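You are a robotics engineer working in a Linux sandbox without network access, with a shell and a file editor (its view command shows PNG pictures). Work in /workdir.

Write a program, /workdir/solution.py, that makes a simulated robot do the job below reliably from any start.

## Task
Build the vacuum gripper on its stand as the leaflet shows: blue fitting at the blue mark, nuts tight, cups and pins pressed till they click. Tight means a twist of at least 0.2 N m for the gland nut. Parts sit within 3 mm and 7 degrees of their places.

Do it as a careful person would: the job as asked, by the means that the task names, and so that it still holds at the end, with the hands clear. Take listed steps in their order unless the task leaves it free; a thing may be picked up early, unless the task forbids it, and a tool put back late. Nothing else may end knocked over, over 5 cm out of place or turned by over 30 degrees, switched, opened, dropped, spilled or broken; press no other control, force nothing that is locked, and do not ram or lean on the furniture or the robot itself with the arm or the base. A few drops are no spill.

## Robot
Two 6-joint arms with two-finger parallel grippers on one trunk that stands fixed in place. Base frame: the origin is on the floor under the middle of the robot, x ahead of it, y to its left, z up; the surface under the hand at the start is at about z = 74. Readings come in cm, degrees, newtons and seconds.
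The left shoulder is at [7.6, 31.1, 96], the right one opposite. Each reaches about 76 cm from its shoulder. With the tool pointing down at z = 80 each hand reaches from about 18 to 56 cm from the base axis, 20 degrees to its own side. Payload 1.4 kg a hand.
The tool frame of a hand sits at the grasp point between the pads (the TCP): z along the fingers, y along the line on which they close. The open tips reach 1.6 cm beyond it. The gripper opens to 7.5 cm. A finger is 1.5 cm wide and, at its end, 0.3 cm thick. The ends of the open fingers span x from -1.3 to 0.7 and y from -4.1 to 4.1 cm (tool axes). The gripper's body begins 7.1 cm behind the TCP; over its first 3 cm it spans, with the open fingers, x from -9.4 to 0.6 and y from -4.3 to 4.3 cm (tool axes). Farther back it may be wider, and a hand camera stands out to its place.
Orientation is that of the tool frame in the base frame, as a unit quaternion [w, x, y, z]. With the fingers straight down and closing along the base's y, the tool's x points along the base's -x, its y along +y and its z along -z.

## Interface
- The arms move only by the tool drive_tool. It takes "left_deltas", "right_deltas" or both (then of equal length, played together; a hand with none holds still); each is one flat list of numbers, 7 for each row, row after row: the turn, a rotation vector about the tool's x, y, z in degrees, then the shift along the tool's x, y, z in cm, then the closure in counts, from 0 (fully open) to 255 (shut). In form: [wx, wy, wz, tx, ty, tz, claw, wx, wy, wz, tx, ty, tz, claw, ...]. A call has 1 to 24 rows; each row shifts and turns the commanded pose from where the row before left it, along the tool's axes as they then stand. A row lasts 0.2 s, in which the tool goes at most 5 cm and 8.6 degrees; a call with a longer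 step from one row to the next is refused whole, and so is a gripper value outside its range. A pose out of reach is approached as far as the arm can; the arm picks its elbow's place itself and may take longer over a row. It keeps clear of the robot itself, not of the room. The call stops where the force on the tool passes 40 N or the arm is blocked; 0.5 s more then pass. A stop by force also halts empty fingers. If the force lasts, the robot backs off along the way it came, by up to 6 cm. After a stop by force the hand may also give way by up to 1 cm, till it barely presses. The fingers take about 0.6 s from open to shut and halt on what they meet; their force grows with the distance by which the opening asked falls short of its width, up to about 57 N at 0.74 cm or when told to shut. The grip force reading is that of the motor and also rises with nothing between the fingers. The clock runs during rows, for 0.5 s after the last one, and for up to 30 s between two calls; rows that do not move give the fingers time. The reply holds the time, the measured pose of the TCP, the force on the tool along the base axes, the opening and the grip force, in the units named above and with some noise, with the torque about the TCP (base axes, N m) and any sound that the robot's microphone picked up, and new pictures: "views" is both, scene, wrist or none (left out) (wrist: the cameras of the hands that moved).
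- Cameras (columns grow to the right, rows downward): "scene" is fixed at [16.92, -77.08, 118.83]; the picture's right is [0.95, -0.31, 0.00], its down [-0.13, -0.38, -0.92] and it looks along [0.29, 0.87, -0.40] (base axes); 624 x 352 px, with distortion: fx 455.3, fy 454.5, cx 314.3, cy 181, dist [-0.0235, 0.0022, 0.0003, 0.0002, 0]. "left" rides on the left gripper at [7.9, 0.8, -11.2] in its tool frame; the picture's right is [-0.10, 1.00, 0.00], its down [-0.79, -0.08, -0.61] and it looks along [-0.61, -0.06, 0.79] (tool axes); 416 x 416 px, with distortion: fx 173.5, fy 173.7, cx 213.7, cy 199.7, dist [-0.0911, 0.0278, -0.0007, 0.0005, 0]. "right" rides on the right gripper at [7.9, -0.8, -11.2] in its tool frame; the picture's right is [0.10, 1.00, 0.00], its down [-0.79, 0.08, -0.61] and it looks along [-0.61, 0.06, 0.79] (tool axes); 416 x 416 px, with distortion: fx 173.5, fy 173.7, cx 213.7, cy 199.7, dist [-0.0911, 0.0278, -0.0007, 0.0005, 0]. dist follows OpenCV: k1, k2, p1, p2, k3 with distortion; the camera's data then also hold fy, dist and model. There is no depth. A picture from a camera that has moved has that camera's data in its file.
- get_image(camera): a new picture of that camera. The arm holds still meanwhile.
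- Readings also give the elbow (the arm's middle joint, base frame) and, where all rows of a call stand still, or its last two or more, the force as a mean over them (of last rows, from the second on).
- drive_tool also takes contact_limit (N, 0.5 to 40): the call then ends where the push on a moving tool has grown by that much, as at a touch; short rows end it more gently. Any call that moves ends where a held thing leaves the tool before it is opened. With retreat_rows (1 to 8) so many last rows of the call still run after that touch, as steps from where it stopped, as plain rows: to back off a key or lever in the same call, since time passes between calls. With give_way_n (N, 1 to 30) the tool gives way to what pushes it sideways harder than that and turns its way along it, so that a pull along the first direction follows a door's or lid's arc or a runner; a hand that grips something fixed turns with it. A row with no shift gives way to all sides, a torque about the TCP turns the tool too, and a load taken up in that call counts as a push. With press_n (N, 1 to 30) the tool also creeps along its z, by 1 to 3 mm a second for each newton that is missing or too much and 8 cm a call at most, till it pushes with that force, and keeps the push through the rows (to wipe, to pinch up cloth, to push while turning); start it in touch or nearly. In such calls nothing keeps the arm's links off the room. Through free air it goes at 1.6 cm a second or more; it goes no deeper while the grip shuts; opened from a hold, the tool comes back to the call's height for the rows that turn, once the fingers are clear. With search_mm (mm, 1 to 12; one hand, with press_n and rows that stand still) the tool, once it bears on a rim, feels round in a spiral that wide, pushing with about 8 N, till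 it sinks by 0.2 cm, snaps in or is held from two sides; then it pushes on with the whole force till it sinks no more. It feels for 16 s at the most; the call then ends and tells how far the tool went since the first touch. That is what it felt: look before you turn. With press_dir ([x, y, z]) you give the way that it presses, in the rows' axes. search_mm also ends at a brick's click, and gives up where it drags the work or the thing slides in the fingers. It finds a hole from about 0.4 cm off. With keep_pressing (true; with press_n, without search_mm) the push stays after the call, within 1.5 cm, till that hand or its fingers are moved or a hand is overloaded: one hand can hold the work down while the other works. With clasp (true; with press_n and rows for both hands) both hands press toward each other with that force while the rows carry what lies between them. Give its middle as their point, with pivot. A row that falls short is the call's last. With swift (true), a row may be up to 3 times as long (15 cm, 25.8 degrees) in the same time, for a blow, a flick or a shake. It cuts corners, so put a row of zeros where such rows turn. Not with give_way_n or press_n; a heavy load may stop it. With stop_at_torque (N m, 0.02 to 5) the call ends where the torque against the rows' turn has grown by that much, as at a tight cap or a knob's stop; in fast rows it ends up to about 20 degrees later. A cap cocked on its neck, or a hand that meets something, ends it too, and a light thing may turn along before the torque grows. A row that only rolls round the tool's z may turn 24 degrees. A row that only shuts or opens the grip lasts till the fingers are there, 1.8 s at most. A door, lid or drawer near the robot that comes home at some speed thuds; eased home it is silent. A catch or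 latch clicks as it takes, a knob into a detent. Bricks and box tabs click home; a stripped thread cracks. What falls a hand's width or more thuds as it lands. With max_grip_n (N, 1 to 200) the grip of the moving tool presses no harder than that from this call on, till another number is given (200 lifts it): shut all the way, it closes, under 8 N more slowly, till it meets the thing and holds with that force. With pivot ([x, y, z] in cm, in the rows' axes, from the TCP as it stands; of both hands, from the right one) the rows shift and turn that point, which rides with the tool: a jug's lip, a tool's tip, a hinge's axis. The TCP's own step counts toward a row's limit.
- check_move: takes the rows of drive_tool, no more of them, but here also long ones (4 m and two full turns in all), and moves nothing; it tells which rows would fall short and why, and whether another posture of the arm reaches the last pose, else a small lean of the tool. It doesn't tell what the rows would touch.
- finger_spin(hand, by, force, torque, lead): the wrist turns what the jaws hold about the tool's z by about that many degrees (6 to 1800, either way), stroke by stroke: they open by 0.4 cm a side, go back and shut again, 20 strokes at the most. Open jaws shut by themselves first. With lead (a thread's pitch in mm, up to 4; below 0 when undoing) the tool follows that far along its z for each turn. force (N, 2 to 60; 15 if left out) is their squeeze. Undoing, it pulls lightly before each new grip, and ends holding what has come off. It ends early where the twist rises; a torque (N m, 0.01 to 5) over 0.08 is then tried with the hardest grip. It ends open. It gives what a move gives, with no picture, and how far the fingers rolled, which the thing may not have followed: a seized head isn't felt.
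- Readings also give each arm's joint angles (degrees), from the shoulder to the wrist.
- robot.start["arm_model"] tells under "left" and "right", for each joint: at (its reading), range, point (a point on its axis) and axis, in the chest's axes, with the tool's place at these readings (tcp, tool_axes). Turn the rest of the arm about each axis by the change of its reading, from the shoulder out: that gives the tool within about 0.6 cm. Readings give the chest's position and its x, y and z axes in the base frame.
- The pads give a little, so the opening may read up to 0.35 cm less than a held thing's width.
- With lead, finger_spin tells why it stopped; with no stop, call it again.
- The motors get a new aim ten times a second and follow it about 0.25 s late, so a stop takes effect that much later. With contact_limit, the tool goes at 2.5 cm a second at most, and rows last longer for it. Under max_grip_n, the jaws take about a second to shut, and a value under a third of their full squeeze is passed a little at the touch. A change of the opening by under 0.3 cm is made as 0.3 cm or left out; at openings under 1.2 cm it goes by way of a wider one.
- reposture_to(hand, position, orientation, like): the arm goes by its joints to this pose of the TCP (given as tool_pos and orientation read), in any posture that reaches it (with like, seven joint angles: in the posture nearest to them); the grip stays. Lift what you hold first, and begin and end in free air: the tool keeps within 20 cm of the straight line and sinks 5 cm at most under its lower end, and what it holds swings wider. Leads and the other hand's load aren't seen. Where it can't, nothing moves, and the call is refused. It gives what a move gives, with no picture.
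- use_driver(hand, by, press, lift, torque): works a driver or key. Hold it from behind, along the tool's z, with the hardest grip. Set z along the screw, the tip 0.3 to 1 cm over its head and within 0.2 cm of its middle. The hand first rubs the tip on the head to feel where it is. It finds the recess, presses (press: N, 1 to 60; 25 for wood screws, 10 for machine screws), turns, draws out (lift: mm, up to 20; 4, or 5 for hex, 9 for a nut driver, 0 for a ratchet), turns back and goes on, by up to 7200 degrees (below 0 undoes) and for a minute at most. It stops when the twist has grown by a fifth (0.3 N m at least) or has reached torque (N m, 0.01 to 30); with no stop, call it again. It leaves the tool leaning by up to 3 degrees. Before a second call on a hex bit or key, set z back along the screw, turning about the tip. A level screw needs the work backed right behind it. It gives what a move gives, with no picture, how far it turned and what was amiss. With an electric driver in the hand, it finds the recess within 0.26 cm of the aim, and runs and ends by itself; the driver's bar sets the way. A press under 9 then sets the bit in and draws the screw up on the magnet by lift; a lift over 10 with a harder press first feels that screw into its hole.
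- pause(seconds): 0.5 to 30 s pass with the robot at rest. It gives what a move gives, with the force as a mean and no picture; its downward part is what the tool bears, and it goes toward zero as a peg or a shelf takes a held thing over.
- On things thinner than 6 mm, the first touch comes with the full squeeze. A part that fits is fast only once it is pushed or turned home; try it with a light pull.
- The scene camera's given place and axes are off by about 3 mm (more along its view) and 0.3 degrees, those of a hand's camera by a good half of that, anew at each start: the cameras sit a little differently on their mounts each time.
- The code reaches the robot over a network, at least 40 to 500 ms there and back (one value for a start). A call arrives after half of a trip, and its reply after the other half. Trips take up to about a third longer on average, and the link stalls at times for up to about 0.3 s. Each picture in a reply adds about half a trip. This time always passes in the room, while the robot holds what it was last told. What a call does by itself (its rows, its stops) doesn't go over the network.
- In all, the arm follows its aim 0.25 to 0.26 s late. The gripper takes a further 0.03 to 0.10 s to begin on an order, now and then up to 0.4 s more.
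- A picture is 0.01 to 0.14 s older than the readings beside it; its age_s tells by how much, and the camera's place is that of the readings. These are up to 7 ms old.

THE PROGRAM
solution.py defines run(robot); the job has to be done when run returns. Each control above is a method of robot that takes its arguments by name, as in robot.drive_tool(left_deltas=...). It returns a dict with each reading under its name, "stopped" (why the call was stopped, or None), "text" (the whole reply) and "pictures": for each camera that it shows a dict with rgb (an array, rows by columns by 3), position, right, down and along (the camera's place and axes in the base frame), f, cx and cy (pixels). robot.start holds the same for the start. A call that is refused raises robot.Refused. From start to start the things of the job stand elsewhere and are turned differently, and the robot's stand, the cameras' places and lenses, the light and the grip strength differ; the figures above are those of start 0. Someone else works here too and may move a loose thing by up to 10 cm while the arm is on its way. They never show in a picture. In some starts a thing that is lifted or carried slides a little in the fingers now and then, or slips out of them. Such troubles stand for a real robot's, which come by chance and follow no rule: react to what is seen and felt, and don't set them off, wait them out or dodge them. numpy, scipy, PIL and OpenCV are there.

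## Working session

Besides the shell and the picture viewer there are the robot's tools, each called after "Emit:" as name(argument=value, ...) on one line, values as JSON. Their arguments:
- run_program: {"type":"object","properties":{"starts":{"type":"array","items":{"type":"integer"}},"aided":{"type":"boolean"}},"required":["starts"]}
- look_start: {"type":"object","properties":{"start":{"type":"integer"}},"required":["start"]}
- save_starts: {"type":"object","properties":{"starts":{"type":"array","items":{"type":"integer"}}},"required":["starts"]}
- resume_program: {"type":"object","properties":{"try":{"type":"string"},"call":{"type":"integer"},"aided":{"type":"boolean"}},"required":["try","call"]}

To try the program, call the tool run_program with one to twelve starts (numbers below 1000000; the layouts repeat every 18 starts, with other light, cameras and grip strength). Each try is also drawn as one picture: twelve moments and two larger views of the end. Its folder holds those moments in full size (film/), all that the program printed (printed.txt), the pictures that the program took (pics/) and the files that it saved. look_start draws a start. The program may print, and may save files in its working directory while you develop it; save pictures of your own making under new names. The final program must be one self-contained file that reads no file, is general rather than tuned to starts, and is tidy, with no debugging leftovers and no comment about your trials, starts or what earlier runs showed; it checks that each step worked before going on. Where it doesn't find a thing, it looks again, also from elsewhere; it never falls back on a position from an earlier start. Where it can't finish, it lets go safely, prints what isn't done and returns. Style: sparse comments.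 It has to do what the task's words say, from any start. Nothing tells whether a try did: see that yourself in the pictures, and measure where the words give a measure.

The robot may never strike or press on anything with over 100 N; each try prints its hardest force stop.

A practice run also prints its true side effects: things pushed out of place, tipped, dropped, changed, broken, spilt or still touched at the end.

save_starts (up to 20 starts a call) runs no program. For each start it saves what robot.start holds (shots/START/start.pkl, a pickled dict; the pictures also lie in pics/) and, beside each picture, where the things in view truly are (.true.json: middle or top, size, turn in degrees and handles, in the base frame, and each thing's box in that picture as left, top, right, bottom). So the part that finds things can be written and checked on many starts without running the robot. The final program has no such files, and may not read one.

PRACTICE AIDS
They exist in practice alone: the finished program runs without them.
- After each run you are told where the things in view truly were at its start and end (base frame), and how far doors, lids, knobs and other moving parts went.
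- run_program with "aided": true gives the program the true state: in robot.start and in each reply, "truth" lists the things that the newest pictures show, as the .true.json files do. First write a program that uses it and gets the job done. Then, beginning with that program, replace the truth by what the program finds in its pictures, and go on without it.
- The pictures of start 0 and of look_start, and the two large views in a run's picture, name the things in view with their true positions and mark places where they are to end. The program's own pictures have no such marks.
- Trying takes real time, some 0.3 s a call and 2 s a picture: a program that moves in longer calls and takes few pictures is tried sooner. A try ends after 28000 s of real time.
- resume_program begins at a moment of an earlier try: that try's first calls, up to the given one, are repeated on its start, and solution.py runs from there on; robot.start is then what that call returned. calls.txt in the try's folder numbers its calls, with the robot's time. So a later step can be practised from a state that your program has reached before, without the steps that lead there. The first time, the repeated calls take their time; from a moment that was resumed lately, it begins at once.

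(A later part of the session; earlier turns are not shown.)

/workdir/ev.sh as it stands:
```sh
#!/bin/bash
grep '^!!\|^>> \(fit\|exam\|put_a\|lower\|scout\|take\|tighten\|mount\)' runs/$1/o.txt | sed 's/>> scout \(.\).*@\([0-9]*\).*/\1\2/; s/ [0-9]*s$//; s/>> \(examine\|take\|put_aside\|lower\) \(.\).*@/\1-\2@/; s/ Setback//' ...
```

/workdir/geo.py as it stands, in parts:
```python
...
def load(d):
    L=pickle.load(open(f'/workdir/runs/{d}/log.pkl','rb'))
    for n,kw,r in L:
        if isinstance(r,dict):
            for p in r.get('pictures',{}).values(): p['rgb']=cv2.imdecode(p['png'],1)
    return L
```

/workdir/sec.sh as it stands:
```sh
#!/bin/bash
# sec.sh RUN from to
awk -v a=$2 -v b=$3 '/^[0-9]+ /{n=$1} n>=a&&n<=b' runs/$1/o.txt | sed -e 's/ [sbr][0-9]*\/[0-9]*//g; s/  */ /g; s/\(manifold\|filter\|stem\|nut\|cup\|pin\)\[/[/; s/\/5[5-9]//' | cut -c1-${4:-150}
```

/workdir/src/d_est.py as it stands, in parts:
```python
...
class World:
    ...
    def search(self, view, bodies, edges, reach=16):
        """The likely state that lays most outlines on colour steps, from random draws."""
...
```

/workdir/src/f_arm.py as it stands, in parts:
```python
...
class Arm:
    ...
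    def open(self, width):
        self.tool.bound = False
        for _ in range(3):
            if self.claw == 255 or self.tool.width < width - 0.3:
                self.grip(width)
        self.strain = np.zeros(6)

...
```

Emit:
run_program(starts=[72,74,75,76,77,78,79,80,82,84,86,87], aided=true)

```text
start 72: the program ran to its end; ended at 1379 s after 625 calls; force stops 0; side effects: none; picture: runs/025_start72/film.png
truly, at the start (base frame, cm): gripper manifold middle [31.5, 8.2, 75.5], turned 91.0 degrees; bronze filter middle [46.4, 35.9, 76.4], turned -102.0 degrees; cup stem middle [55.2, 34.0, 77.3], turned -102.0 degrees; bronze filter middle [45.5, 32.0, 76.4], turned -102.0 degrees; cup stem middle [54.3, 30.1, 77.3], turned -102.0 degrees; bronze filter middle [44.7, 28.1, 76.4], turned -102.0 degrees; cup stem middle [53.4, 26.2, 77.3], turned -102.0 degrees; bronze filter middle [43.8, 24.2, 76.4], turned -102.0 degrees; cup stem middle [52.6, 22.3, 77.3], turned -102.0 degrees; gland nut middle [44.3, -16.4, 75.5], turned -104.0 degrees; suction cup middle [49.9, -17.8, 75.8], turned -104.0 degrees; gland nut middle [43.1, -21.0, 75.5], turned -104.0 degrees; suction cup middle [48.8, -22.4, 75.8], turned -104.0 degrees; gland nut middle [42.0, -25.7, 75.5], turned -104.0 degrees; suction cup middle [47.6, -27.1, 75.8], turned -104.0 degrees; gland nut middle [40.8, -30.3, 75.5], turned -104.0 degrees
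truly, at the end (base frame, cm): gripper manifold middle [46.0, 2.5, 78.1], turned -90.0 degrees; cup stem middle [46.8, 11.8, 81.1], turned -111.0 degrees; cup stem middle [46.8, 5.6, 81.1], turned -125.0 degrees; cup stem middle [46.9, -0.5, 81.1], turned -126.0 degrees; cup stem middle [46.9, -6.7, 81.1], turned -118.0 degrees; gland nut middle [46.8, 11.8, 79.7], turned -91.0 degrees; suction cup middle [46.8, 11.8, 84.0], turned -73.0 degrees; gland nut middle [46.8, 5.6, 79.7], turned -99.0 degrees; suction cup middle [46.8, 5.6, 84.0], turned -85.0 degrees; gland nut middle [46.8, -0.5, 79.7], turned -121.0 degrees; suction cup middle [46.9, -0.5, 84.0], turned -86.0 degrees; gland nut middle [46.8, -6.7, 79.7], turned -102.0 degrees; suction cup middle [46.9, -6.7, 84.0], turned -85.0 degrees; centring pin middle [46.9, 8.7, 79.9], turned -102.0 degrees; centring pin middle [46.8, -3.6, 79.9], turned -103.0 degrees; stem rack middle [49.5, 29.1, 74.9], turned -102.0 degrees
The vacuum gripper is built.

start 74: the program ran to its end; ended at 1389 s after 635 calls; force stops 0; side effects: none; picture: runs/025_start74/film.png
truly, at the start (base frame, cm): gripper manifold middle [50.8, -15.7, 75.5], turned -91.0 degrees; bronze filter middle [22.8, 30.8, 76.4], turned -98.0 degrees; cup stem middle [31.7, 29.5, 77.3], turned -98.0 degrees; bronze filter middle [22.3, 26.8, 76.4], turned -98.0 degrees; cup stem middle [31.2, 25.5, 77.3], turned -98.0 degrees; bronze filter middle [21.7, 22.8, 76.4], turned -98.0 degrees; cup stem middle [30.6, 21.6, 77.3], turned -98.0 degrees; bronze filter middle [21.1, 18.9, 76.4], turned -98.0 degrees; cup stem middle [30.1, 17.6, 77.3], turned -98.0 degrees; gland nut middle [30.0, -11.5, 75.5], turned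 -93.0 degrees; suction cup middle [35.8, -11.8, 75.8], turned -93.0 degrees; gland nut middle [29.7, -16.2, 75.5], turned -93.0 degrees; suction cup middle [35.5, -16.6, 75.8], turned -93.0 degrees; gland nut middle [29.4, -21.0, 75.5], turned -93.0 degrees; suction cup middle [35.2, -21.4, 75.8], turned -93.0 degrees; gland nut middle [29.2, -25.8, 75.5], turned -93.0 degrees
truly, at the end (base frame, cm): gripper manifold middle [41.0, 7.5, 78.1], turned -90.0 degrees; cup stem middle [41.8, 16.7, 81.1], turned -104.0 degrees; cup stem middle [41.8, 10.6, 81.1], turned -120.0 degrees; cup stem middle [41.8, 4.5, 81.1], turned -78.0 degrees; cup stem middle [41.9, -1.7, 81.1], turned -77.0 degrees; gland nut middle [41.8, -1.7, 79.7], turned -140.0 degrees; suction cup middle [41.8, 16.7, 84.0], turned -60.0 degrees; gland nut middle [41.8, 16.8, 79.7], turned -79.0 degrees; suction cup middle [41.8, 10.6, 84.0], turned -54.0 degrees; gland nut middle [41.8, 10.6, 79.7], turned -130.0 degrees; suction cup middle [41.8, 4.5, 84.0], turned -74.0 degrees; gland nut middle [41.8, 4.5, 79.7], turned -155.0 degrees; suction cup middle [41.9, -1.7, 84.0], turned -83.0 degrees; centring pin middle [41.8, 13.7, 79.9], turned -30.0 degrees; centring pin middle [41.8, 1.4, 79.9], turned -28.0 degrees; stem rack middle [26.5, 24.2, 74.9], turned -98.0 degrees
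The vacuum gripper is built.

start 75: the program ran to its end; ended at 1542 s after 658 calls; force stops 0; side effects: none; picture: runs/025_start75/film.png
truly, at the start (base frame, cm): gripper manifold middle [32.0, 3.7, 75.5], turned 48.0 degrees; bronze filter middle [37.5, 32.1, 76.4], turned -105.0 degrees; cup stem middle [46.2, 29.7, 77.3], turned -105.0 degrees; bronze filter middle [36.5, 28.2, 76.4], turned -105.0 degrees; cup stem middle [45.2, 25.8, 77.3], turned -105.0 degrees; bronze filter middle [35.4, 24.3, 76.4], turned -105.0 degrees; cup stem middle [44.1, 22.0, 77.3], turned -105.0 degrees; bronze filter middle [34.4, 20.5, 76.4], turned -105.0 degrees; cup stem middle [43.1, 18.1, 77.3], turned -105.0 degrees; gland nut middle [51.7, -23.0, 75.5], turned -95.0 degrees; suction cup middle [57.5, -23.5, 75.8], turned -95.0 degrees; gland nut middle [51.4, -27.8, 75.5], turned -95.0 degrees; suction cup middle [57.1, -28.2, 75.8], turned -95.0 degrees; gland nut middle [51.0, -32.6, 75.5], turned -95.0 degrees; suction cup middle [56.8, -33.0, 75.8], turned -95.0 degrees; gland nut middle [50.6, -37.4, 75.5], turned -95.0 degrees
truly, at the end (base frame, cm): gripper manifold middle [46.0, -2.5, 78.1], turned -90.0 degrees; cup stem middle [46.9, 6.7, 81.1], turned -125.0 degrees; cup stem middle [46.8, 0.6, 81.1], turned -122.0 degrees; cup stem middle [46.9, -5.5, 81.1], turned -122.0 degrees; cup stem middle [46.9, -11.7, 81.1], turned -134.0 degrees; gland nut middle [46.8, -11.7, 79.7], turned -93.0 degrees; suction cup middle [46.9, 6.7, 84.0], turned -65.0 degrees; gland nut middle [46.8, 6.8, 79.7], turned -94.0 degrees; suction cup middle [46.8, 0.6, 84.0], turned -74.0 degrees; gland nut middle [46.8, 0.6, 79.7],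 turned -87.0 degrees; suction cup middle [46.9, -5.5, 84.0], turned -75.0 degrees; gland nut middle [46.8, -5.5, 79.7], turned -82.0 degrees; suction cup middle [46.9, -11.7, 84.0], turned -85.0 degrees; centring pin middle [46.9, 3.7, 79.9], turned -105.0 degrees; centring pin middle [46.9, -8.6, 79.9], turned -104.0 degrees; white plug middle [25.3, 50.4, 74.6], turned 177.0 degrees
The vacuum gripper is built.

start 76: the program ran to its end; ended at 1594 s after 639 calls; force stops 0; side effects: none; picture: runs/025_start76/film.png
truly, at the start (base frame, cm): gripper manifold middle [23.7, 8.6, 75.5], turned 85.0 degrees; bronze filter middle [22.4, 36.5, 76.4], turned -91.0 degrees; cup stem middle [31.4, 36.4, 77.3], turned -91.0 degrees; bronze filter middle [22.3, 32.5, 76.4], turned -91.0 degrees; cup stem middle [31.3, 32.4, 77.3], turned -91.0 degrees; bronze filter middle [22.3, 28.5, 76.4], turned -91.0 degrees; cup stem middle [31.3, 28.4, 77.3], turned -91.0 degrees; bronze filter middle [22.3, 24.5, 76.4], turned -91.0 degrees; cup stem middle [31.3, 24.4, 77.3], turned -91.0 degrees; gland nut middle [40.1, -13.6, 75.5], turned -97.0 degrees; suction cup middle [45.8, -14.3, 75.8], turned -97.0 degrees; gland nut middle [39.5, -18.3, 75.5], turned -97.0 degrees; suction cup middle [45.2, -19.0, 75.8], turned -97.0 degrees; gland nut middle [38.9, -23.1, 75.5], turned -97.0 degrees; suction cup middle [44.6, -23.8, 75.8], turned -97.0 degrees; gland nut middle [38.3, -27.8, 75.5], turned -97.0 degrees
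truly, at the end (base frame, cm): gripper manifold middle [41.0, 7.6, 78.1], turned -90.0 degrees; cup stem middle [41.8, 16.8, 81.1], turned -114.0 degrees; cup stem middle [41.8, 10.6, 81.1], turned -102.0 degrees; cup stem middle [41.8, 4.4, 81.1], turned -127.0 degrees; cup stem middle [41.8, -1.7, 81.1], turned -122.0 degrees; gland nut middle [41.8, 16.8, 79.7], turned -83.0 degrees; suction cup middle [41.8, 16.8, 84.0], turned -67.0 degrees; gland nut middle [41.8, -1.7, 79.7], turned -107.0 degrees; suction cup middle [41.8, 10.6, 84.0], turned -67.0 degrees; gland nut middle [41.8, 10.6, 79.7], turned -84.0 degrees; suction cup middle [41.8, 4.5, 84.0], turned -71.0 degrees; gland nut middle [41.8, 4.5, 79.7], turned -83.0 degrees; suction cup middle [41.8, -1.7, 84.0], turned -75.0 degrees; centring pin middle [41.8, 13.7, 79.9], turned -149.0 degrees; centring pin middle [41.8, 1.4, 79.9], turned -30.0 degrees; stem rack middle [26.9, 30.4, 74.9], turned -91.0 degrees
The vacuum gripper is built.

start 77: the program ran to its end; ended at 1426 s after 644 calls; force stops 0; side effects: none; picture: runs/025_start77/film.png
truly, at the start (base frame, cm): gripper manifold middle [25.1, 4.5, 75.5], turned -60.0 degrees; bronze filter middle [34.2, 40.3, 76.4], turned -109.0 degrees; cup stem middle [42.7, 37.4, 77.3], turned -109.0 degrees; bronze filter middle [32.9, 36.5, 76.4], turned -109.0 degrees; cup stem middle [41.4, 33.6, 77.3], turned -109.0 degrees; bronze filter middle [31.6, 32.7, 76.4], turned -109.0 degrees; cup stem middle [40.1, 29.8, 77.3], turned -109.0 degrees; bronze filter middle [30.3, 28.9, 76.4], turned -109.0 degrees; cup stem middle [38.8, 26.0, 77.3], turned -109.0 degrees; gland nut middle [36.7, -18.3, 75.5],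 turned -76.0 degrees; suction cup middle [42.4, -16.9, 75.8], turned -76.0 degrees; gland nut middle [37.9, -22.9, 75.5], turned -76.0 degrees; suction cup middle [43.5, -21.6, 75.8], turned -76.0 degrees; gland nut middle [39.0, -27.6, 75.5], turned -76.0 degrees; suction cup middle [44.6, -26.2, 75.8], turned -76.0 degrees; gland nut middle [40.1, -32.2, 75.5], turned -76.0 degrees
truly, at the end (base frame, cm): gripper manifold middle [40.9, 2.6, 78.1], turned -90.0 degrees; cup stem middle [41.7, 11.8, 81.1], turned -122.0 degrees; cup stem middle [41.7, 5.6, 81.1], turned -131.0 degrees; cup stem middle [41.8, -0.5, 81.1], turned -125.0 degrees; cup stem middle [41.9, -6.6, 81.1], turned -146.0 degrees; gland nut middle [41.7, 11.8, 79.7], turned -64.0 degrees; suction cup middle [41.7, 11.8, 84.0], turned -48.0 degrees; gland nut middle [41.8, 5.6, 79.7], turned -65.0 degrees; suction cup middle [41.7, 5.6, 84.0], turned -46.0 degrees; gland nut middle [41.8, -0.5, 79.7], turned -71.0 degrees; suction cup middle [41.8, -0.5, 84.0], turned -58.0 degrees; gland nut middle [41.8, -6.7, 79.7], turned -74.0 degrees; suction cup middle [41.9, -6.7, 84.0], turned -137.0 degrees; centring pin middle [41.8, 8.7, 80.0], turned -107.0 degrees; centring pin middle [41.8, -3.6, 80.0], turned -107.0 degrees; stem rack middle [36.5, 33.1, 74.9], turned -109.0 degrees
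The vacuum gripper is built.

start 78: the program ran to its end; ended at 1559 s after 721 calls; force stops 0; side effects: none; picture: runs/025_start78/film.png
truly, at the start (base frame, cm): gripper manifold middle [31.0, -8.0, 75.5], turned 93.0 degrees; bronze filter middle [41.2, 34.5, 76.4], turned -128.0 degrees; cup stem middle [48.3, 29.0, 77.3], turned -128.0 degrees; bronze filter middle [38.7, 31.4, 76.4], turned -128.0 degrees; cup stem middle [45.8, 25.8, 77.3], turned -128.0 degrees; bronze filter middle [36.3, 28.2, 76.4], turned -128.0 degrees; cup stem middle [43.3, 22.7, 77.3], turned -128.0 degrees; bronze filter middle [33.8, 25.1, 76.4], turned -128.0 degrees; cup stem middle [40.9, 19.5, 77.3], turned -128.0 degrees; gland nut middle [49.6, -21.9, 75.5], turned -97.0 degrees; suction cup middle [55.3, -22.6, 75.8], turned -97.0 degrees; gland nut middle [48.9, -26.6, 75.5], turned -97.0 degrees; suction cup middle [54.7, -27.4, 75.8], turned -97.0 degrees; gland nut middle [48.3, -31.4, 75.5], turned -97.0 degrees; suction cup middle [54.1, -32.2, 75.8], turned -97.0 degrees; gland nut middle [47.7, -36.2, 75.5], turned -97.0 degrees
truly, at the end (base frame, cm): gripper manifold middle [51.0, -2.5, 78.1], turned -90.0 degrees; cup stem middle [51.8, 6.7, 81.1], turned -149.0 degrees; cup stem middle [51.8, 0.6, 81.1], turned -146.0 degrees; cup stem middle [51.9, -5.6, 81.1], turned -144.0 degrees; cup stem middle [51.8, -11.7, 81.1], turned -169.0 degrees; gland nut middle [51.8, 6.7, 79.7], turned -82.0 degrees; suction cup middle [51.8, 6.8, 84.0], turned -68.0 degrees; gland nut middle [51.8, 0.6, 79.7], turned -83.0 degrees; suction cup middle [51.8, 0.5, 84.0], turned -67.0 degrees; gland nut middle [51.8, -11.7, 79.7],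 turned -95.0 degrees; suction cup middle [51.9, -5.6, 84.0], turned -78.0 degrees; gland nut middle [51.8, -5.6, 79.7], turned -86.0 degrees; suction cup middle [51.8, -11.7, 84.0], turned -74.0 degrees; centring pin middle [51.8, 3.6, 79.9], turned -126.0 degrees; centring pin middle [51.8, -8.7, 79.9], turned -138.0 degrees; black plug middle [41.4, 51.6, 74.6], turned 177.0 degrees
The vacuum gripper is built.

start 79: the program ran to its end; ended at 1505 s after 649 calls; force stops 0; side effects: none; picture: runs/025_start79/film.png
truly, at the start (base frame, cm): gripper manifold middle [27.9, -3.1, 75.5], turned 93.0 degrees; bronze filter middle [20.8, 33.8, 76.4], turned -64.0 degrees; cup stem middle [28.9, 37.7, 77.3], turned -64.0 degrees; bronze filter middle [22.6, 30.2, 76.4], turned -64.0 degrees; cup stem middle [30.7, 34.1, 77.3], turned -64.0 degrees; bronze filter middle [24.3, 26.6, 76.4], turned -64.0 degrees; cup stem middle [32.4, 30.5, 77.3], turned -64.0 degrees; bronze filter middle [26.1, 23.0, 76.4], turned -64.0 degrees; cup stem middle [34.2, 26.9, 77.3], turned -64.0 degrees; gland nut middle [40.4, -16.8, 75.5], turned -90.0 degrees; suction cup middle [46.2, -16.7, 75.8], turned -90.0 degrees; gland nut middle [40.5, -21.6, 75.5], turned -90.0 degrees; suction cup middle [46.3, -21.5, 75.8], turned -90.0 degrees; gland nut middle [40.5, -26.4, 75.5], turned -90.0 degrees; suction cup middle [46.3, -26.3, 75.8], turned -90.0 degrees; gland nut middle [40.6, -31.2, 75.5], turned -90.0 degrees
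truly, at the end (base frame, cm): gripper manifold middle [41.0, 2.6, 78.1], turned -90.0 degrees; cup stem middle [41.9, 11.8, 81.1], turned -123.0 degrees; cup stem middle [41.8, 5.6, 81.1], turned -124.0 degrees; cup stem middle [41.8, -0.6, 81.1], turned -86.0 degrees; cup stem middle [41.9, -6.7, 81.1], turned -81.0 degrees; gland nut middle [41.8, 11.8, 79.7], turned -75.0 degrees; suction cup middle [41.9, 11.8, 84.0], turned -59.0 degrees; gland nut middle [41.8, 5.6, 79.7], turned -102.0 degrees; suction cup middle [41.8, 5.6, 84.0], turned -70.0 degrees; gland nut middle [41.8, -0.5, 79.7], turned -84.0 degrees; suction cup middle [41.8, -0.5, 84.0], turned -70.0 degrees; gland nut middle [41.9, -6.7, 79.7], turned -86.0 degrees; suction cup middle [41.9, -6.7, 84.0], turned -70.0 degrees; centring pin middle [41.8, 8.7, 79.9], turned -133.0 degrees; centring pin middle [41.9, -3.6, 80.0], turned -4.0 degrees; stem rack middle [27.6, 30.4, 74.9], turned -64.0 degrees
The vacuum gripper is built.

start 80: the program ran to its end; ended at 1653 s after 698 calls; force stops 0; side effects: none; picture: runs/025_start80/film.png
truly, at the start (base frame, cm): gripper manifold middle [31.7, 1.2, 75.5], turned 100.0 degrees; bronze filter middle [33.7, 29.7, 76.4], turned -93.0 degrees; cup stem middle [42.7, 29.3, 77.3], turned -93.0 degrees; bronze filter middle [33.5, 25.7, 76.4], turned -93.0 degrees; cup stem middle [42.5, 25.3, 77.3], turned -93.0 degrees; bronze filter middle [33.4, 21.7, 76.4], turned -93.0 degrees; cup stem middle [42.3, 21.3, 77.3], turned -93.0 degrees; bronze filter middle [33.2, 17.7, 76.4], turned -93.0 degrees; cup stem middle [42.2, 17.3, 77.3], turned -93.0 degrees; gland nut middle [53.0, -23.6, 75.5], turned -90.0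 degrees; suction cup middle [58.8, -23.6, 75.8], turned -90.0 degrees; gland nut middle [53.1, -28.4, 75.5], turned -90.0 degrees; suction cup middle [58.9, -28.4, 75.8], turned -90.0 degrees; gland nut middle [53.1, -33.2, 75.5], turned -90.0 degrees; suction cup middle [58.9, -33.2, 75.8], turned -90.0 degrees; gland nut middle [53.1, -38.0, 75.5], turned -90.0 degrees
truly, at the end (base frame, cm): gripper manifold middle [51.0, -2.5, 78.1], turned -90.0 degrees; cup stem middle [51.8, 6.7, 81.1], turned -112.0 degrees; cup stem middle [51.8, 0.6, 81.1], turned -127.0 degrees; cup stem middle [51.9, -5.6, 81.1], turned -109.0 degrees; cup stem middle [51.9, -11.7, 81.1], turned -123.0 degrees; gland nut middle [51.8, 6.8, 79.7], turned -74.0 degrees; suction cup middle [51.8, 6.8, 84.0], turned -59.0 degrees; gland nut middle [51.8, 0.6, 79.7], turned -75.0 degrees; suction cup middle [51.8, 0.6, 84.0], turned -68.0 degrees; gland nut middle [51.9, -5.5, 79.7], turned -84.0 degrees; suction cup middle [51.9, -5.6, 84.0], turned -69.0 degrees; gland nut middle [51.9, -11.7, 79.7], turned -86.0 degrees; suction cup middle [51.9, -11.7, 84.0], turned -68.0 degrees; centring pin middle [51.9, 3.7, 79.9], turned -82.0 degrees; centring pin middle [51.8, -8.6, 79.9], turned -141.0 degrees; white plug middle [30.3, 50.4, 74.6], turned 177.0 degrees
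The vacuum gripper is built.

start 82: the program ran to its end; ended at 1421 s after 690 calls; force stops 0; side effects: none; picture: runs/025_start82/film.png
truly, at the start (base frame, cm): gripper manifold middle [59.4, 11.3, 75.5], turned -87.0 degrees; bronze filter middle [30.5, 25.1, 76.4], turned -54.0 degrees; cup stem middle [37.8, 30.4, 77.3], turned -54.0 degrees; bronze filter middle [32.9, 21.9, 76.4], turned -54.0 degrees; cup stem middle [40.2, 27.2, 77.3], turned -54.0 degrees; bronze filter middle [35.2, 18.6, 76.4], turned -54.0 degrees; cup stem middle [42.5, 23.9, 77.3], turned -54.0 degrees; bronze filter middle [37.6, 15.4, 76.4], turned -54.0 degrees; cup stem middle [44.9, 20.7, 77.3], turned -54.0 degrees; gland nut middle [34.1, -13.2, 75.5], turned -69.0 degrees; suction cup middle [39.5, -11.1, 75.8], turned -69.0 degrees; gland nut middle [35.9, -17.7, 75.5], turned -69.0 degrees; suction cup middle [41.3, -15.5, 75.8], turned -69.0 degrees; gland nut middle [37.7, -22.1, 75.5], turned -69.0 degrees; suction cup middle [43.0, -20.0, 75.8], turned -69.0 degrees; gland nut middle [39.4, -26.6, 75.5], turned -69.0 degrees
truly, at the end (base frame, cm): gripper manifold middle [51.0, 2.5, 78.1], turned -90.0 degrees; cup stem middle [51.8, 11.7, 81.1], turned -60.0 degrees; cup stem middle [51.8, 5.7, 81.1], turned -72.0 degrees; cup stem middle [51.8, -0.5, 81.1], turned -79.0 degrees; cup stem middle [51.9, -6.6, 81.1], turned -78.0 degrees; gland nut middle [51.8, 11.8, 79.7], turned -55.0 degrees; suction cup middle [51.8, 11.7, 84.0], turned -50.0 degrees; gland nut middle [51.8, 5.6, 79.7], turned -64.0 degrees; suction cup middle [51.8, 5.6, 84.0], turned -37.0 degrees; gland nut middle [51.8, -0.5, 79.7], turned -63.0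 degrees; suction cup middle [51.8, -0.5, 84.0], turned -57.0 degrees; gland nut middle [51.9, -6.7, 79.7], turned -74.0 degrees; suction cup middle [51.8, -6.6, 84.0], turned -50.0 degrees; centring pin middle [51.8, 8.7, 79.9], turned -52.0 degrees; centring pin middle [51.8, -3.6, 79.9], turned -66.0 degrees; stem rack middle [37.7, 22.9, 74.9], turned -54.0 degrees
The vacuum gripper is built.

start 84: the program ran to its end; ended at 1304 s after 606 calls; force stops 0; side effects: none; picture: runs/025_start84/film.png
truly, at the start (base frame, cm): gripper manifold middle [37.0, -5.0, 75.6], turned 69.0 degrees; bronze filter middle [43.9, 31.8, 76.4], turned -93.0 degrees; cup stem middle [52.9, 31.3, 77.3], turned -93.0 degrees; bronze filter middle [43.6, 27.9, 76.4], turned -93.0 degrees; cup stem middle [52.6, 27.3, 77.3], turned -93.0 degrees; bronze filter middle [43.4, 23.9, 76.4], turned -93.0 degrees; cup stem middle [52.4, 23.3, 77.3], turned -93.0 degrees; bronze filter middle [43.2, 19.9, 76.4], turned -93.0 degrees; cup stem middle [52.2, 19.4, 77.3], turned -93.0 degrees; gland nut middle [39.1, -21.1, 75.5], turned -112.0 degrees; suction cup middle [44.5, -23.3, 75.8], turned -112.0 degrees; gland nut middle [37.3, -25.6, 75.5], turned -112.0 degrees; suction cup middle [42.7, -27.7, 75.8], turned -112.0 degrees; gland nut middle [35.5, -30.0, 75.5], turned -112.0 degrees; suction cup middle [40.9, -32.2, 75.8], turned -112.0 degrees; gland nut middle [33.7, -34.5, 75.5], turned -112.0 degrees
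truly, at the end (base frame, cm): gripper manifold middle [46.0, -2.5, 78.1], turned -90.0 degrees; cup stem middle [46.8, 6.8, 81.1], turned -111.0 degrees; cup stem middle [46.8, 0.6, 81.1], turned -123.0 degrees; cup stem middle [46.8, -5.5, 81.1], turned -122.0 degrees; cup stem middle [46.9, -11.7, 81.1], turned -124.0 degrees; gland nut middle [46.8, 6.7, 79.7], turned -108.0 degrees; suction cup middle [46.8, 6.8, 84.0], turned -93.0 degrees; gland nut middle [46.8, 0.6, 79.7], turned -121.0 degrees; suction cup middle [46.8, 0.6, 84.0], turned -92.0 degrees; gland nut middle [46.8, -5.6, 79.7], turned -110.0 degrees; suction cup middle [46.9, -5.5, 84.0], turned -92.0 degrees; gland nut middle [46.8, -11.7, 79.7], turned -111.0 degrees; suction cup middle [46.9, -11.7, 84.0], turned -93.0 degrees; centring pin middle [46.9, 3.6, 80.0], turned -94.0 degrees; centring pin middle [46.9, -8.6, 79.9], turned -102.0 degrees; white plug middle [25.3, 50.4, 74.6], turned 177.0 degrees
The vacuum gripper is built.

start 86: the program ran to its end; ended at 1470 s after 778 calls; force stops 0; side effects: none; picture: runs/025_start86/film.png
truly, at the start (base frame, cm): gripper manifold middle [41.5, 14.5, 75.5], turned 129.0 degrees; bronze filter middle [48.5, 39.4, 76.4], turned -54.0 degrees; cup stem middle [55.8, 44.7, 77.3], turned -54.0 degrees; bronze filter middle [50.9, 36.2, 76.4], turned -54.0 degrees; cup stem middle [58.2, 41.5, 77.3], turned -54.0 degrees; cup stem middle [60.5, 38.3, 77.3], turned -54.0 degrees; cup stem middle [62.9, 35.1, 77.3], turned -54.0 degrees; gland nut middle [41.5, -11.2, 75.5], turned -101.0 degrees; suction cup middle [47.2, -12.3, 75.8], turned -101.0 degrees; gland nut middle [40.5, -15.9, 75.5], turned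 -101.0 degrees; suction cup middle [46.2, -17.0, 75.8], turned -101.0 degrees; gland nut middle [39.6, -20.6, 75.5], turned -101.0 degrees; suction cup middle [45.3, -21.7, 75.8], turned -101.0 degrees; gland nut middle [38.6, -25.3, 75.5], turned -101.0 degrees; suction cup middle [44.3, -26.4, 75.8], turned -101.0 degrees; centring pin middle [54.5, 38.8, 77.1], turned -54.0 degrees
truly, at the end (base frame, cm): gripper manifold middle [55.9, 7.5, 78.1], turned -90.0 degrees; cup stem middle [56.8, 16.7, 81.1], turned -76.0 degrees; cup stem middle [56.8, 10.6, 81.1], turned -76.0 degrees; cup stem middle [56.8, 4.5, 81.1], turned -78.0 degrees; cup stem middle [56.8, -1.6, 81.1], turned -79.0 degrees; gland nut middle [56.8, 16.8, 79.7], turned -96.0 degrees; suction cup middle [56.8, 16.8, 84.0], turned -70.0 degrees; gland nut middle [56.8, 10.6, 79.7], turned -101.0 degrees; suction cup middle [56.8, 10.6, 84.0], turned -60.0 degrees; gland nut middle [56.8, 4.5, 79.7], turned -86.0 degrees; suction cup middle [56.8, 4.5, 84.0], turned -68.0 degrees; gland nut middle [56.8, -1.7, 79.7], turned -88.0 degrees; suction cup middle [56.8, -1.6, 84.0], turned -83.0 degrees; centring pin middle [56.8, 13.7, 79.9], turned -63.0 degrees; centring pin middle [56.8, 1.4, 79.9], turned -64.0 degrees; white plug middle [35.3, 60.4, 74.6], turned 177.0 degrees
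The vacuum gripper is built.

start 87: the program ran to its end; ended at 1421 s after 643 calls; force stops 0; side effects: none; picture: runs/025_start87/film.png
truly, at the start (base frame, cm): gripper manifold middle [60.6, 12.3, 75.5], turned 93.0 degrees; bronze filter middle [40.4, 46.6, 76.4], turned -98.0 degrees; cup stem middle [49.3, 45.4, 77.3], turned -98.0 degrees; bronze filter middle [39.9, 42.7, 76.4], turned -98.0 degrees; cup stem middle [48.8, 41.5, 77.3], turned -98.0 degrees; bronze filter middle [39.3, 38.7, 76.4], turned -98.0 degrees; cup stem middle [48.3, 37.5, 77.3], turned -98.0 degrees; bronze filter middle [38.8, 34.8, 76.4], turned -98.0 degrees; cup stem middle [47.7, 33.5, 77.3], turned -98.0 degrees; gland nut middle [35.4, -6.8, 75.5], turned -62.0 degrees; suction cup middle [40.5, -4.1, 75.8], turned -62.0 degrees; gland nut middle [37.7, -11.0, 75.5], turned -62.0 degrees; suction cup middle [42.8, -8.3, 75.8], turned -62.0 degrees; gland nut middle [39.9, -15.3, 75.5], turned -62.0 degrees; suction cup middle [45.0, -12.6, 75.8], turned -62.0 degrees; gland nut middle [42.1, -19.5, 75.5], turned -62.0 degrees
truly, at the end (base frame, cm): gripper manifold middle [51.0, 12.5, 78.1], turned -90.0 degrees; cup stem middle [51.9, 21.8, 81.1], turned -124.0 degrees; cup stem middle [51.8, 15.6, 81.1], turned -121.0 degrees; cup stem middle [51.8, 9.5, 81.1], turned -122.0 degrees; cup stem middle [51.8, 3.3, 81.1], turned -121.0 degrees; gland nut middle [51.8, 21.8, 79.7], turned -57.0 degrees; suction cup middle [51.9, 21.8, 84.0], turned -42.0 degrees; gland nut middle [51.8, 15.6, 79.7], turned -47.0 degrees; suction cup middle [51.8, 15.6, 84.0], turned -41.0 degrees; gland nut middle [51.8, 9.5, 79.7], turned -48.0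 degrees; suction cup middle [51.9, 9.5, 84.0], turned -29.0 degrees; gland nut middle [51.8, 3.3, 79.7], turned -60.0 degrees; suction cup middle [51.8, 3.3, 84.0], turned -40.0 degrees; centring pin middle [51.8, 18.7, 79.9], turned -107.0 degrees; centring pin middle [51.9, 6.4, 79.9], turned -106.0 degrees; stem rack middle [44.1, 40.1, 74.9], turned -98.0 degrees
The vacuum gripper is built.
```

```bash
cd /workdir && for s in 72 74 75 76 77 78 79 80 82 84 86 87; do echo "== $s $(grep -c '^>> feed' runs/025_start$s/o.txt) feeds $(grep ^END runs/025_start$s/o.txt | cut -c1-10)"; ./ev.sh 025_start$s '!!' 260; done; ls runs/025_start72
```

```text
== 72 21 feeds END 1960s 
== 74 20 feeds END 2011s 
fit nut -9.23 @171 take-l@171 !! take a nut slipped out of the fingers @177 
fit nut -9.23 @180 r180 examine-n@183 r183 r184 !! found nut [31.2 -10.7 75.5] [.00 -.00 1.00] @185 ~[.2 -1.1 .0]y-102 t0 take-l@185 
== 75 21 feeds END 2148s 
fit filter 3.08 @71 take-l@71 !! take a filter is gone @72 
fit filter 3.08 @73 l73 examine-f@74 l74 l75 !! found filter [40.0 29.7 76.4] [-.00 -.00 1.00] @76 ~[-.4 .1 .0]y-60 t0 take-l@76 
fit nut -9.23 @184 take-r@184 !! take a nut slipped out of the fingers @194 
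fit nut -9.23 @197 r197 examine-n@198 r198 r199 !! found nut [51.2 -23.5 75.5] [.00 -.00 1.00] @201 ~[-.5 .4 .0]y-85 t0 take-r@201 
== 76 20 feeds END 2226s 
fit nut -3.08 @248 take-r@248 !! fit a nut slipped out of the fingers @257 
fit nut -3.08 @260 r260 examine-n@261 r261 r262 !! found nut [40.1 -18.4 75.5] [.00 -.00 1.00] @263 ~[.1 -.9 .0]y-101 t0 take-r@263 
== 77 19 feeds END 2056s 
fit nut 9.23 @403 take-r@403 !! take a nut is gone @405 
fit nut 9.23 @406 r406 examine-n@407 r407 r408 !! found nut [42.0 -27.6 75.5] [.00 -.00 1.00] @410 ~[.4 -.2 .0]y-77 t0 take-r@410 
fit cup 9.23 @551 take-r@551 !! take a cup is gone @552 
fit cup 9.23 @553 r553 examine-c@554 r554 r555 !! found cup [44.9 -30.5 75.5] [-.97 -.21 .09] @556  take-r@556 put_aside-r@564 lower-r@566 !! fit a cup has fallen over @578 
fit cup 9.23 @579 r579 examine-c@580 r580 r581 !! found cup [26.8 -11.7 75.0] [-.00 .00 1.00] @582  take-r@582 
== 78 21 feeds END 2243s 
fit filter 9.23 @79 take-l@79 put_aside-l@85 lower-l@86 !! fit a filter needs another grasp @95 
fit filter 9.23 @96 l96 examine-f@97 l97 l98 !! found filter [33.9 11.9 74.6] [-.00 .00 1.00] @99 ~[.1 .5 -.0]y-129 t0 take-r@99 
fit nut 3.08 @390 take-r@390 !! fit a nut slipped out of the fingers @397 
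fit nut 3.08 @400 r400 examine-n@401 r401 r402 !! found nut [48.6 -32.5 75.5] [.00 -.00 1.00] @403 ~[.2 .4 .0]y-90 t0 take-r@403 
== 79 20 feeds END 2089s 
mount @8 take-r@8 !! mount the manifold is not yet on the stand @24 
fit filter -9.23 @43 take-l@43 put_aside-l@51 lower-l@52 !! fit a filter needs another grasp @62 
fit filter -9.23 @63 l63 examine-f@64 l64 l65 !! found filter [28.0 11.9 74.6] [-.00 -.00 1.00] @66 ~[.0 .0 .0]y-75 t0 take-l@66 
== 80 21 feeds END 2262s 
fit filter -9.23 @37 take-l@37 !! take a filter is gone @40 
fit filter -9.23 @41 l41 examine-f@42 l42 l43 !! found filter [35.8 28.4 76.4] [-.00 -.00 1.00] @44 ~[.1 .6 -.0]y-91 t0 take-l@44 
== 82 20 feeds END 2063s 
== 84 19 feeds END 1853s 
== 86 24 feeds END 2202s 
== 87 21 feeds END 2045s 
calls.txt
film
film.png
log.pkl
o.txt
pics
printed.txt
snaps.pkl
solution.py
```

View /workdir/runs/025_start77/film.png

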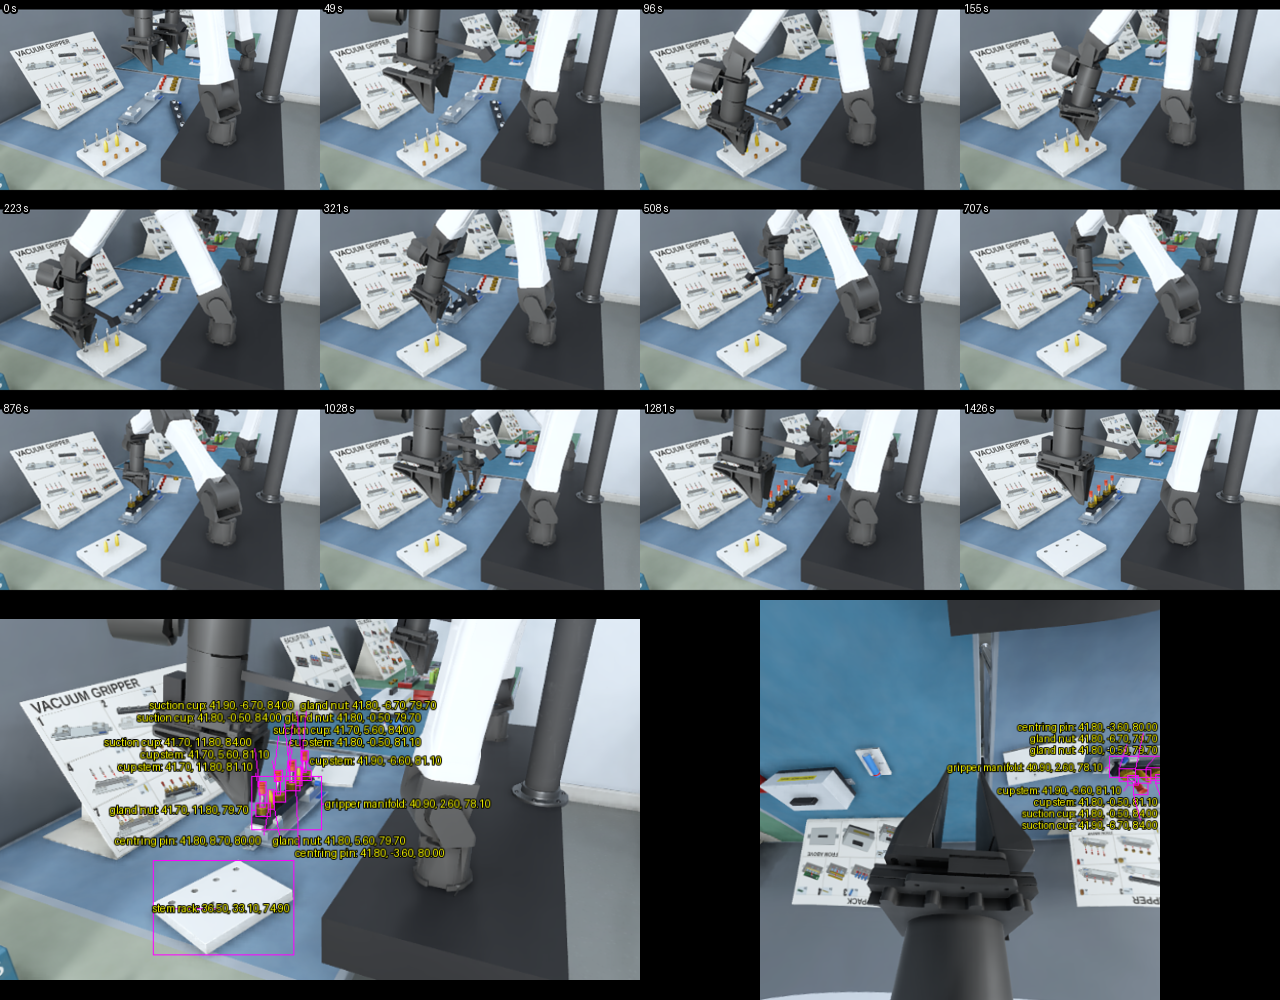

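```bash
cd /workdir && cat tipped.py; cat > verify.py <<'E'
import pickle,glob,sys,numpy as np,collections,re
for d in sorted(glob.glob('runs/'+sys.argv[1])):
    L=pickle.load(open(d+'/log.pkl','rb'));F={};snd=collections.Counter();tip={};fm=0
    for i,(n,kw,r) in enumerate(L):
        if r.get('heard'): snd[r['heard'][:30]]+=1
        for s in('left','right'): fm=max(fm,np.linalg.norm(r.get(s+'_ft_force',0)))
        for t in r.get('truth') or []:
            if t['name']=='gripper manifold': M=np.array(t['centre'])
        for t in r.get('truth') or []:
            c=np.array(t['centre'])
            if t['name'].endswith('filter') and M[2]>78 and abs(c[0]-M[0]-.85)<.6 and abs(c[1]-M[1])<10 and c[2]<81: F[round((c[1]-M[1]+9.23)/6.15)]=(round(c[2],1),t['tilt'])
            if t['tilt']>30 and t['name'] not in tip and re.search('cup|nut|pin|filter|rack|board|manifold',t['name']): tip[t['name']]=i
    print(d[5:],[F.get(k) for k in range(4)],dict(snd),tip,'Fmax %d'%fm)
E
OMP_NUM_THREADS=1 python verify.py '025*' | sed 's/np.float64//g'
```

```text
import pickle,sys,numpy as np
for d in sys.argv[1:]:
    L=pickle.load(open(f'runs/{d}/log.pkl','rb'));seen=[];up=[]
    for i,(n,kw,r) in enumerate(L):
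        if not r.get('pictures'): continue
        for t in r.get('truth') or []:
            k=t['name'].split()[-1];c=np.array(t['centre'])
            if k not in('cup','nut','stem','filter','pin'): continue
            if t['tilt']<20: up.append((i,k,c))
            elif t['tilt']>45 and c[2]<77.5 and not any(k==a and np.linalg.norm(c-b)<2 for a,b in seen):
                seen.append((k,c));j=[j for j,a,b in up if a==k and np.linalg.norm(c-b)<3.2]
                print(d[4:],k,c.round(1),'tilt',t['tilt'],'at',i,'last up',j[-1:] )
025_start72 [((77.8), 0), ((77.8), 0), ((77.8), 0), ((77.8), 0)] {'snap': 6} {} Fmax 15
025_start74 [((77.8), 0), ((77.8), 0), ((77.8), 0), ((77.8), 0)] {'snap': 6} {} Fmax 17
025_start75 [((77.8), 0), ((77.8), 0), ((77.8), 0), ((77.8), 0)] {'snap': 6} {} Fmax 16
025_start76 [((77.8), 0), ((77.8), 0), ((77.8), 0), ((77.8), 0)] {'snap': 6} {} Fmax 16
025_start77 [((77.8), 0), ((77.8), 0), ((77.8), 0), ((77.8), 0)] {'snap': 6} {} Fmax 15
025_start78 [((77.8), 0), ((77.8), 0), ((77.8), 0), ((77.8), 0)] {'snap': 6} {} Fmax 15
025_start79 [((77.8), 0), ((77.8), 0), ((77.8), 0), ((77.8), 0)] {'snap': 6} {} Fmax 14
025_start80 [((77.8), 0), ((77.8), 0), ((77.8), 0), ((77.8), 0)] {'snap': 6} {} Fmax 15
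025_start82 [((77.8), 0), ((77.8), 0), ((77.8), 0), ((77.8), 0)] {'snap': 6} {} Fmax 15
025_start84 [((77.8), 0), ((77.8), 0), ((77.8), 0), ((77.8), 0)] {'snap': 6} {} Fmax 14
025_start86 [((77.8), 0), ((77.8), 0), ((77.8), 0), ((77.8), 0)] {'snap': 6} {} Fmax 16
025_start87 [((77.8), 0), ((77.8), 0), ((77.8), 0), ((77.8), 0)] {'snap': 6} {} Fmax 16
```

```bash
cd /workdir && cat s.sh; ./s.sh 025_start77 402 420 | cut -c1-200; cat show.py | head -30
```

```text
#!/bin/bash
./sec.sh $1 $2 $3 | grep -v '^>>' | sed 's/ m[0-9]*\/[0-9]*//; s/ T-\?0\.[0-9]*//; s/y-\?[0-9]* t/ t/; s/^ look/ L/; s/ [0-9]*r / /'
402 l [41.83 -.18 80.68] F[3 -2 1] w3.81/0 ~[.4 -.2 .0] t0
403 l [41.74 -.20 85.88] F[1 0 -3] w3.81/0 ~[.4 -.2 .0] t0
 L [.09 .05 .01] [3.07 .03 2.40][-.1 .9]80/40
404 l [25.70 41.68 98.14] F[3 1 2] w3.81/0 ~[.4 -.2 .0] t0
405 14r [40.42 -32.38 80.75] F[-1 -1 3] w4.05/0 ~[.4 -.2 .0] t0
 L [.00 -.02 .00] [3.07 .03 2.40][-.1 .9]0/0
!! take Setback a nut is gone @405
406 7r [40.60 -32.41 87.38] F[-1 -0 -4] w4.05/0 ~[.4 -.2 .0] t0
407 20r [40.35 -36.85 83.24] F[0 1 3] w7.47/0 ~[.4 -.2 .0] t0
 L [.01 .08 .02] [3.07 .03 2.40][-.1 .9]0/0 !nut[41.8 -28.0 75.5] t0
408 10r [42.00 -32.72 82.84] F[-1 -0 2] w7.47/0 ~[.4 -.2 .0] t0
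 L [.02 .05 .01] [3.07 .03 2.40][-.1 .9]0/0 !nut[41.8 -28.0 75.5] t0
409 24r [46.06 -25.23 85.89] F[-1 -1 2] w7.47/0 ~[.4 -.1 .0] t0
410 3r [46.32 -25.18 83.09] F[1 -0 3] w7.47/0 ~[.4 -.1 .0] t0
 L [.05 -.11 .00] [3.07 .03 2.40][-.1 .9]20/10 !nut[41.8 -28.0 75.5] t0
!! found nut [42.0 -27.6 75.5] [.00 -.00 1.00] @410 ~[.4 -.2 .0] t0
411 1r [46.46 -25.23 82.98] F[-5 -1 1] w4.05/0 ~[.4 -.2 .0] t0
412 14r [41.38 -27.46 80.66] F[-1 -0 2] w4.05/0 ~[.4 -.2 .0] t0
 L [.02 -.03 .06] [3.07 .03 2.40][-.1 .9]0/0
413 4r [41.56 -27.67 77.74] F[-2 -1 2] w4.05/0 ~[.4 -.2 .0] t0
 L [-.04 -.03 -.02] [3.07 .03 2.41][-.1 .9]0/0
414 3r [41.67 -27.70 77.12] F[-1 0 2] w4.05/0 ~[.4 -.1 .0] t0
415 3r [41.64 -27.67 76.77] F[1 -1 3] w4.05/0 ~[.4 -.1 .0] t0
416 2r [41.67 -27.65 76.70] F[-3 -1 4] w2.55 ~[.4 -.1 .0] t0
417 5r [30.66 .13 1.58][-.3 -.2] F[1 0 -5] w2.55 ~[.3 -.4 -.1] t0
 L [-.02 .03 -.03] [30.62 .09 1.53][-.2 -.1]85/41
418 14r [9.08 -.22 9.51][.3 -.3] F[-7 -4 -1] w2.55 ~[.3 -.3 .0] t0
 L [-.05 .07 -.01] [9.02 -.28 9.49][.4 -.1]90/41
419 3r [9.30 .08 8.52][.3 -.3] F[-2 0 2] w2.55 ~[.4 -.2 -.0] t0
420 3r [9.25 .10 8.00][.4 -.4] F[0 -0 2] w2.55 ~[.5 -.2 .0] t0
 L [.01 -.02 .02] [9.27 .11 8.02][.4 -.3]91/41
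"""show.py run focus half scale n...   focus: tip | kind:index | full ; n<0 → no dots"""
import sys;sys.path.insert(0,'src')
from g_plan import *
from dv2 import *
import geo,pickle
from mont import mont
d=sys.argv[1];L=pickle.load(open(f'runs/{d}/log.pkl','rb'));SN=pickle.load(open(f'runs/{d}/snaps.pkl','rb'))[0]
w=Bench(geo.start(0))
def view(n):
    s=min(SN[::-1],key=lambda s:abs(s[0]-abs(n)));_,i,side,poses,widths=s
    for f,(p,R) in zip(w.frames,poses): f.p,f.R=p,R
    for t,x in zip(w.tools.values(),widths): t.solids=hand_solids(x);t.width=x
    p=L[i][2]['pictures'][side];p['rgb']=cv2.imdecode(p['png'],1);v=View(p,w.cameras[side]);v.n=s[0];return v
if __name__=='__main__':
  ims=[];half=int(sys.argv[3]);S=float(sys.argv[4])
  for n in map(int,sys.argv[5:]):
    v=view(n)
    if sys.argv[2]=='full': im=draw(w,v,S,dots=n>0)[:int(270*S)][::-1,::-1].copy()
    else: im=crop(w,v,v.camera.parent.at([0,0,1.6]) - UP*float(sys.argv[2][3:] or 0) if sys.argv[2][:3]=='tip' else w.manifold.at([float(sys.argv[2]),0,4]),(half,half),S,dots=n>0)
    cv2.putText(im,str(v.n),(4,16),0,.55,(0,255,255),2);ims.append(im)
  mont(ims,min(len(ims),max(1,1650//ims[0].shape[1])),'v/a.png')
```

```bash
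cd /workdir && cat > raw.py <<'E'
import pickle,sys,cv2,numpy as np
L=pickle.load(open(f'runs/{sys.argv[1]}/log.pkl','rb'));ims=[]
for a in sys.argv[2:]:
    lo,hi=(map(int,a.split('-')) if '-' in a else (int(a),int(a)))
    for i in range(lo,hi+1):
        for k,p in L[i][2]['pictures'].items():
            if k=='scene':continue
            im=cv2.imdecode(p['png'],1)[...,::-1].copy();cv2.putText(im,f'{i}{k[0]}',(5,18),0,.6,(0,255,255),2);ims.append(im)
ims=ims[:12]
while len(ims)%4: ims.append(ims[0]*0)
cv2.imwrite('v/a.png',np.vstack([np.hstack(ims[i:i+4]) for i in range(0,len(ims),4)]))
E
python raw.py 025_start77 404-420
```

```text
(no output)
```

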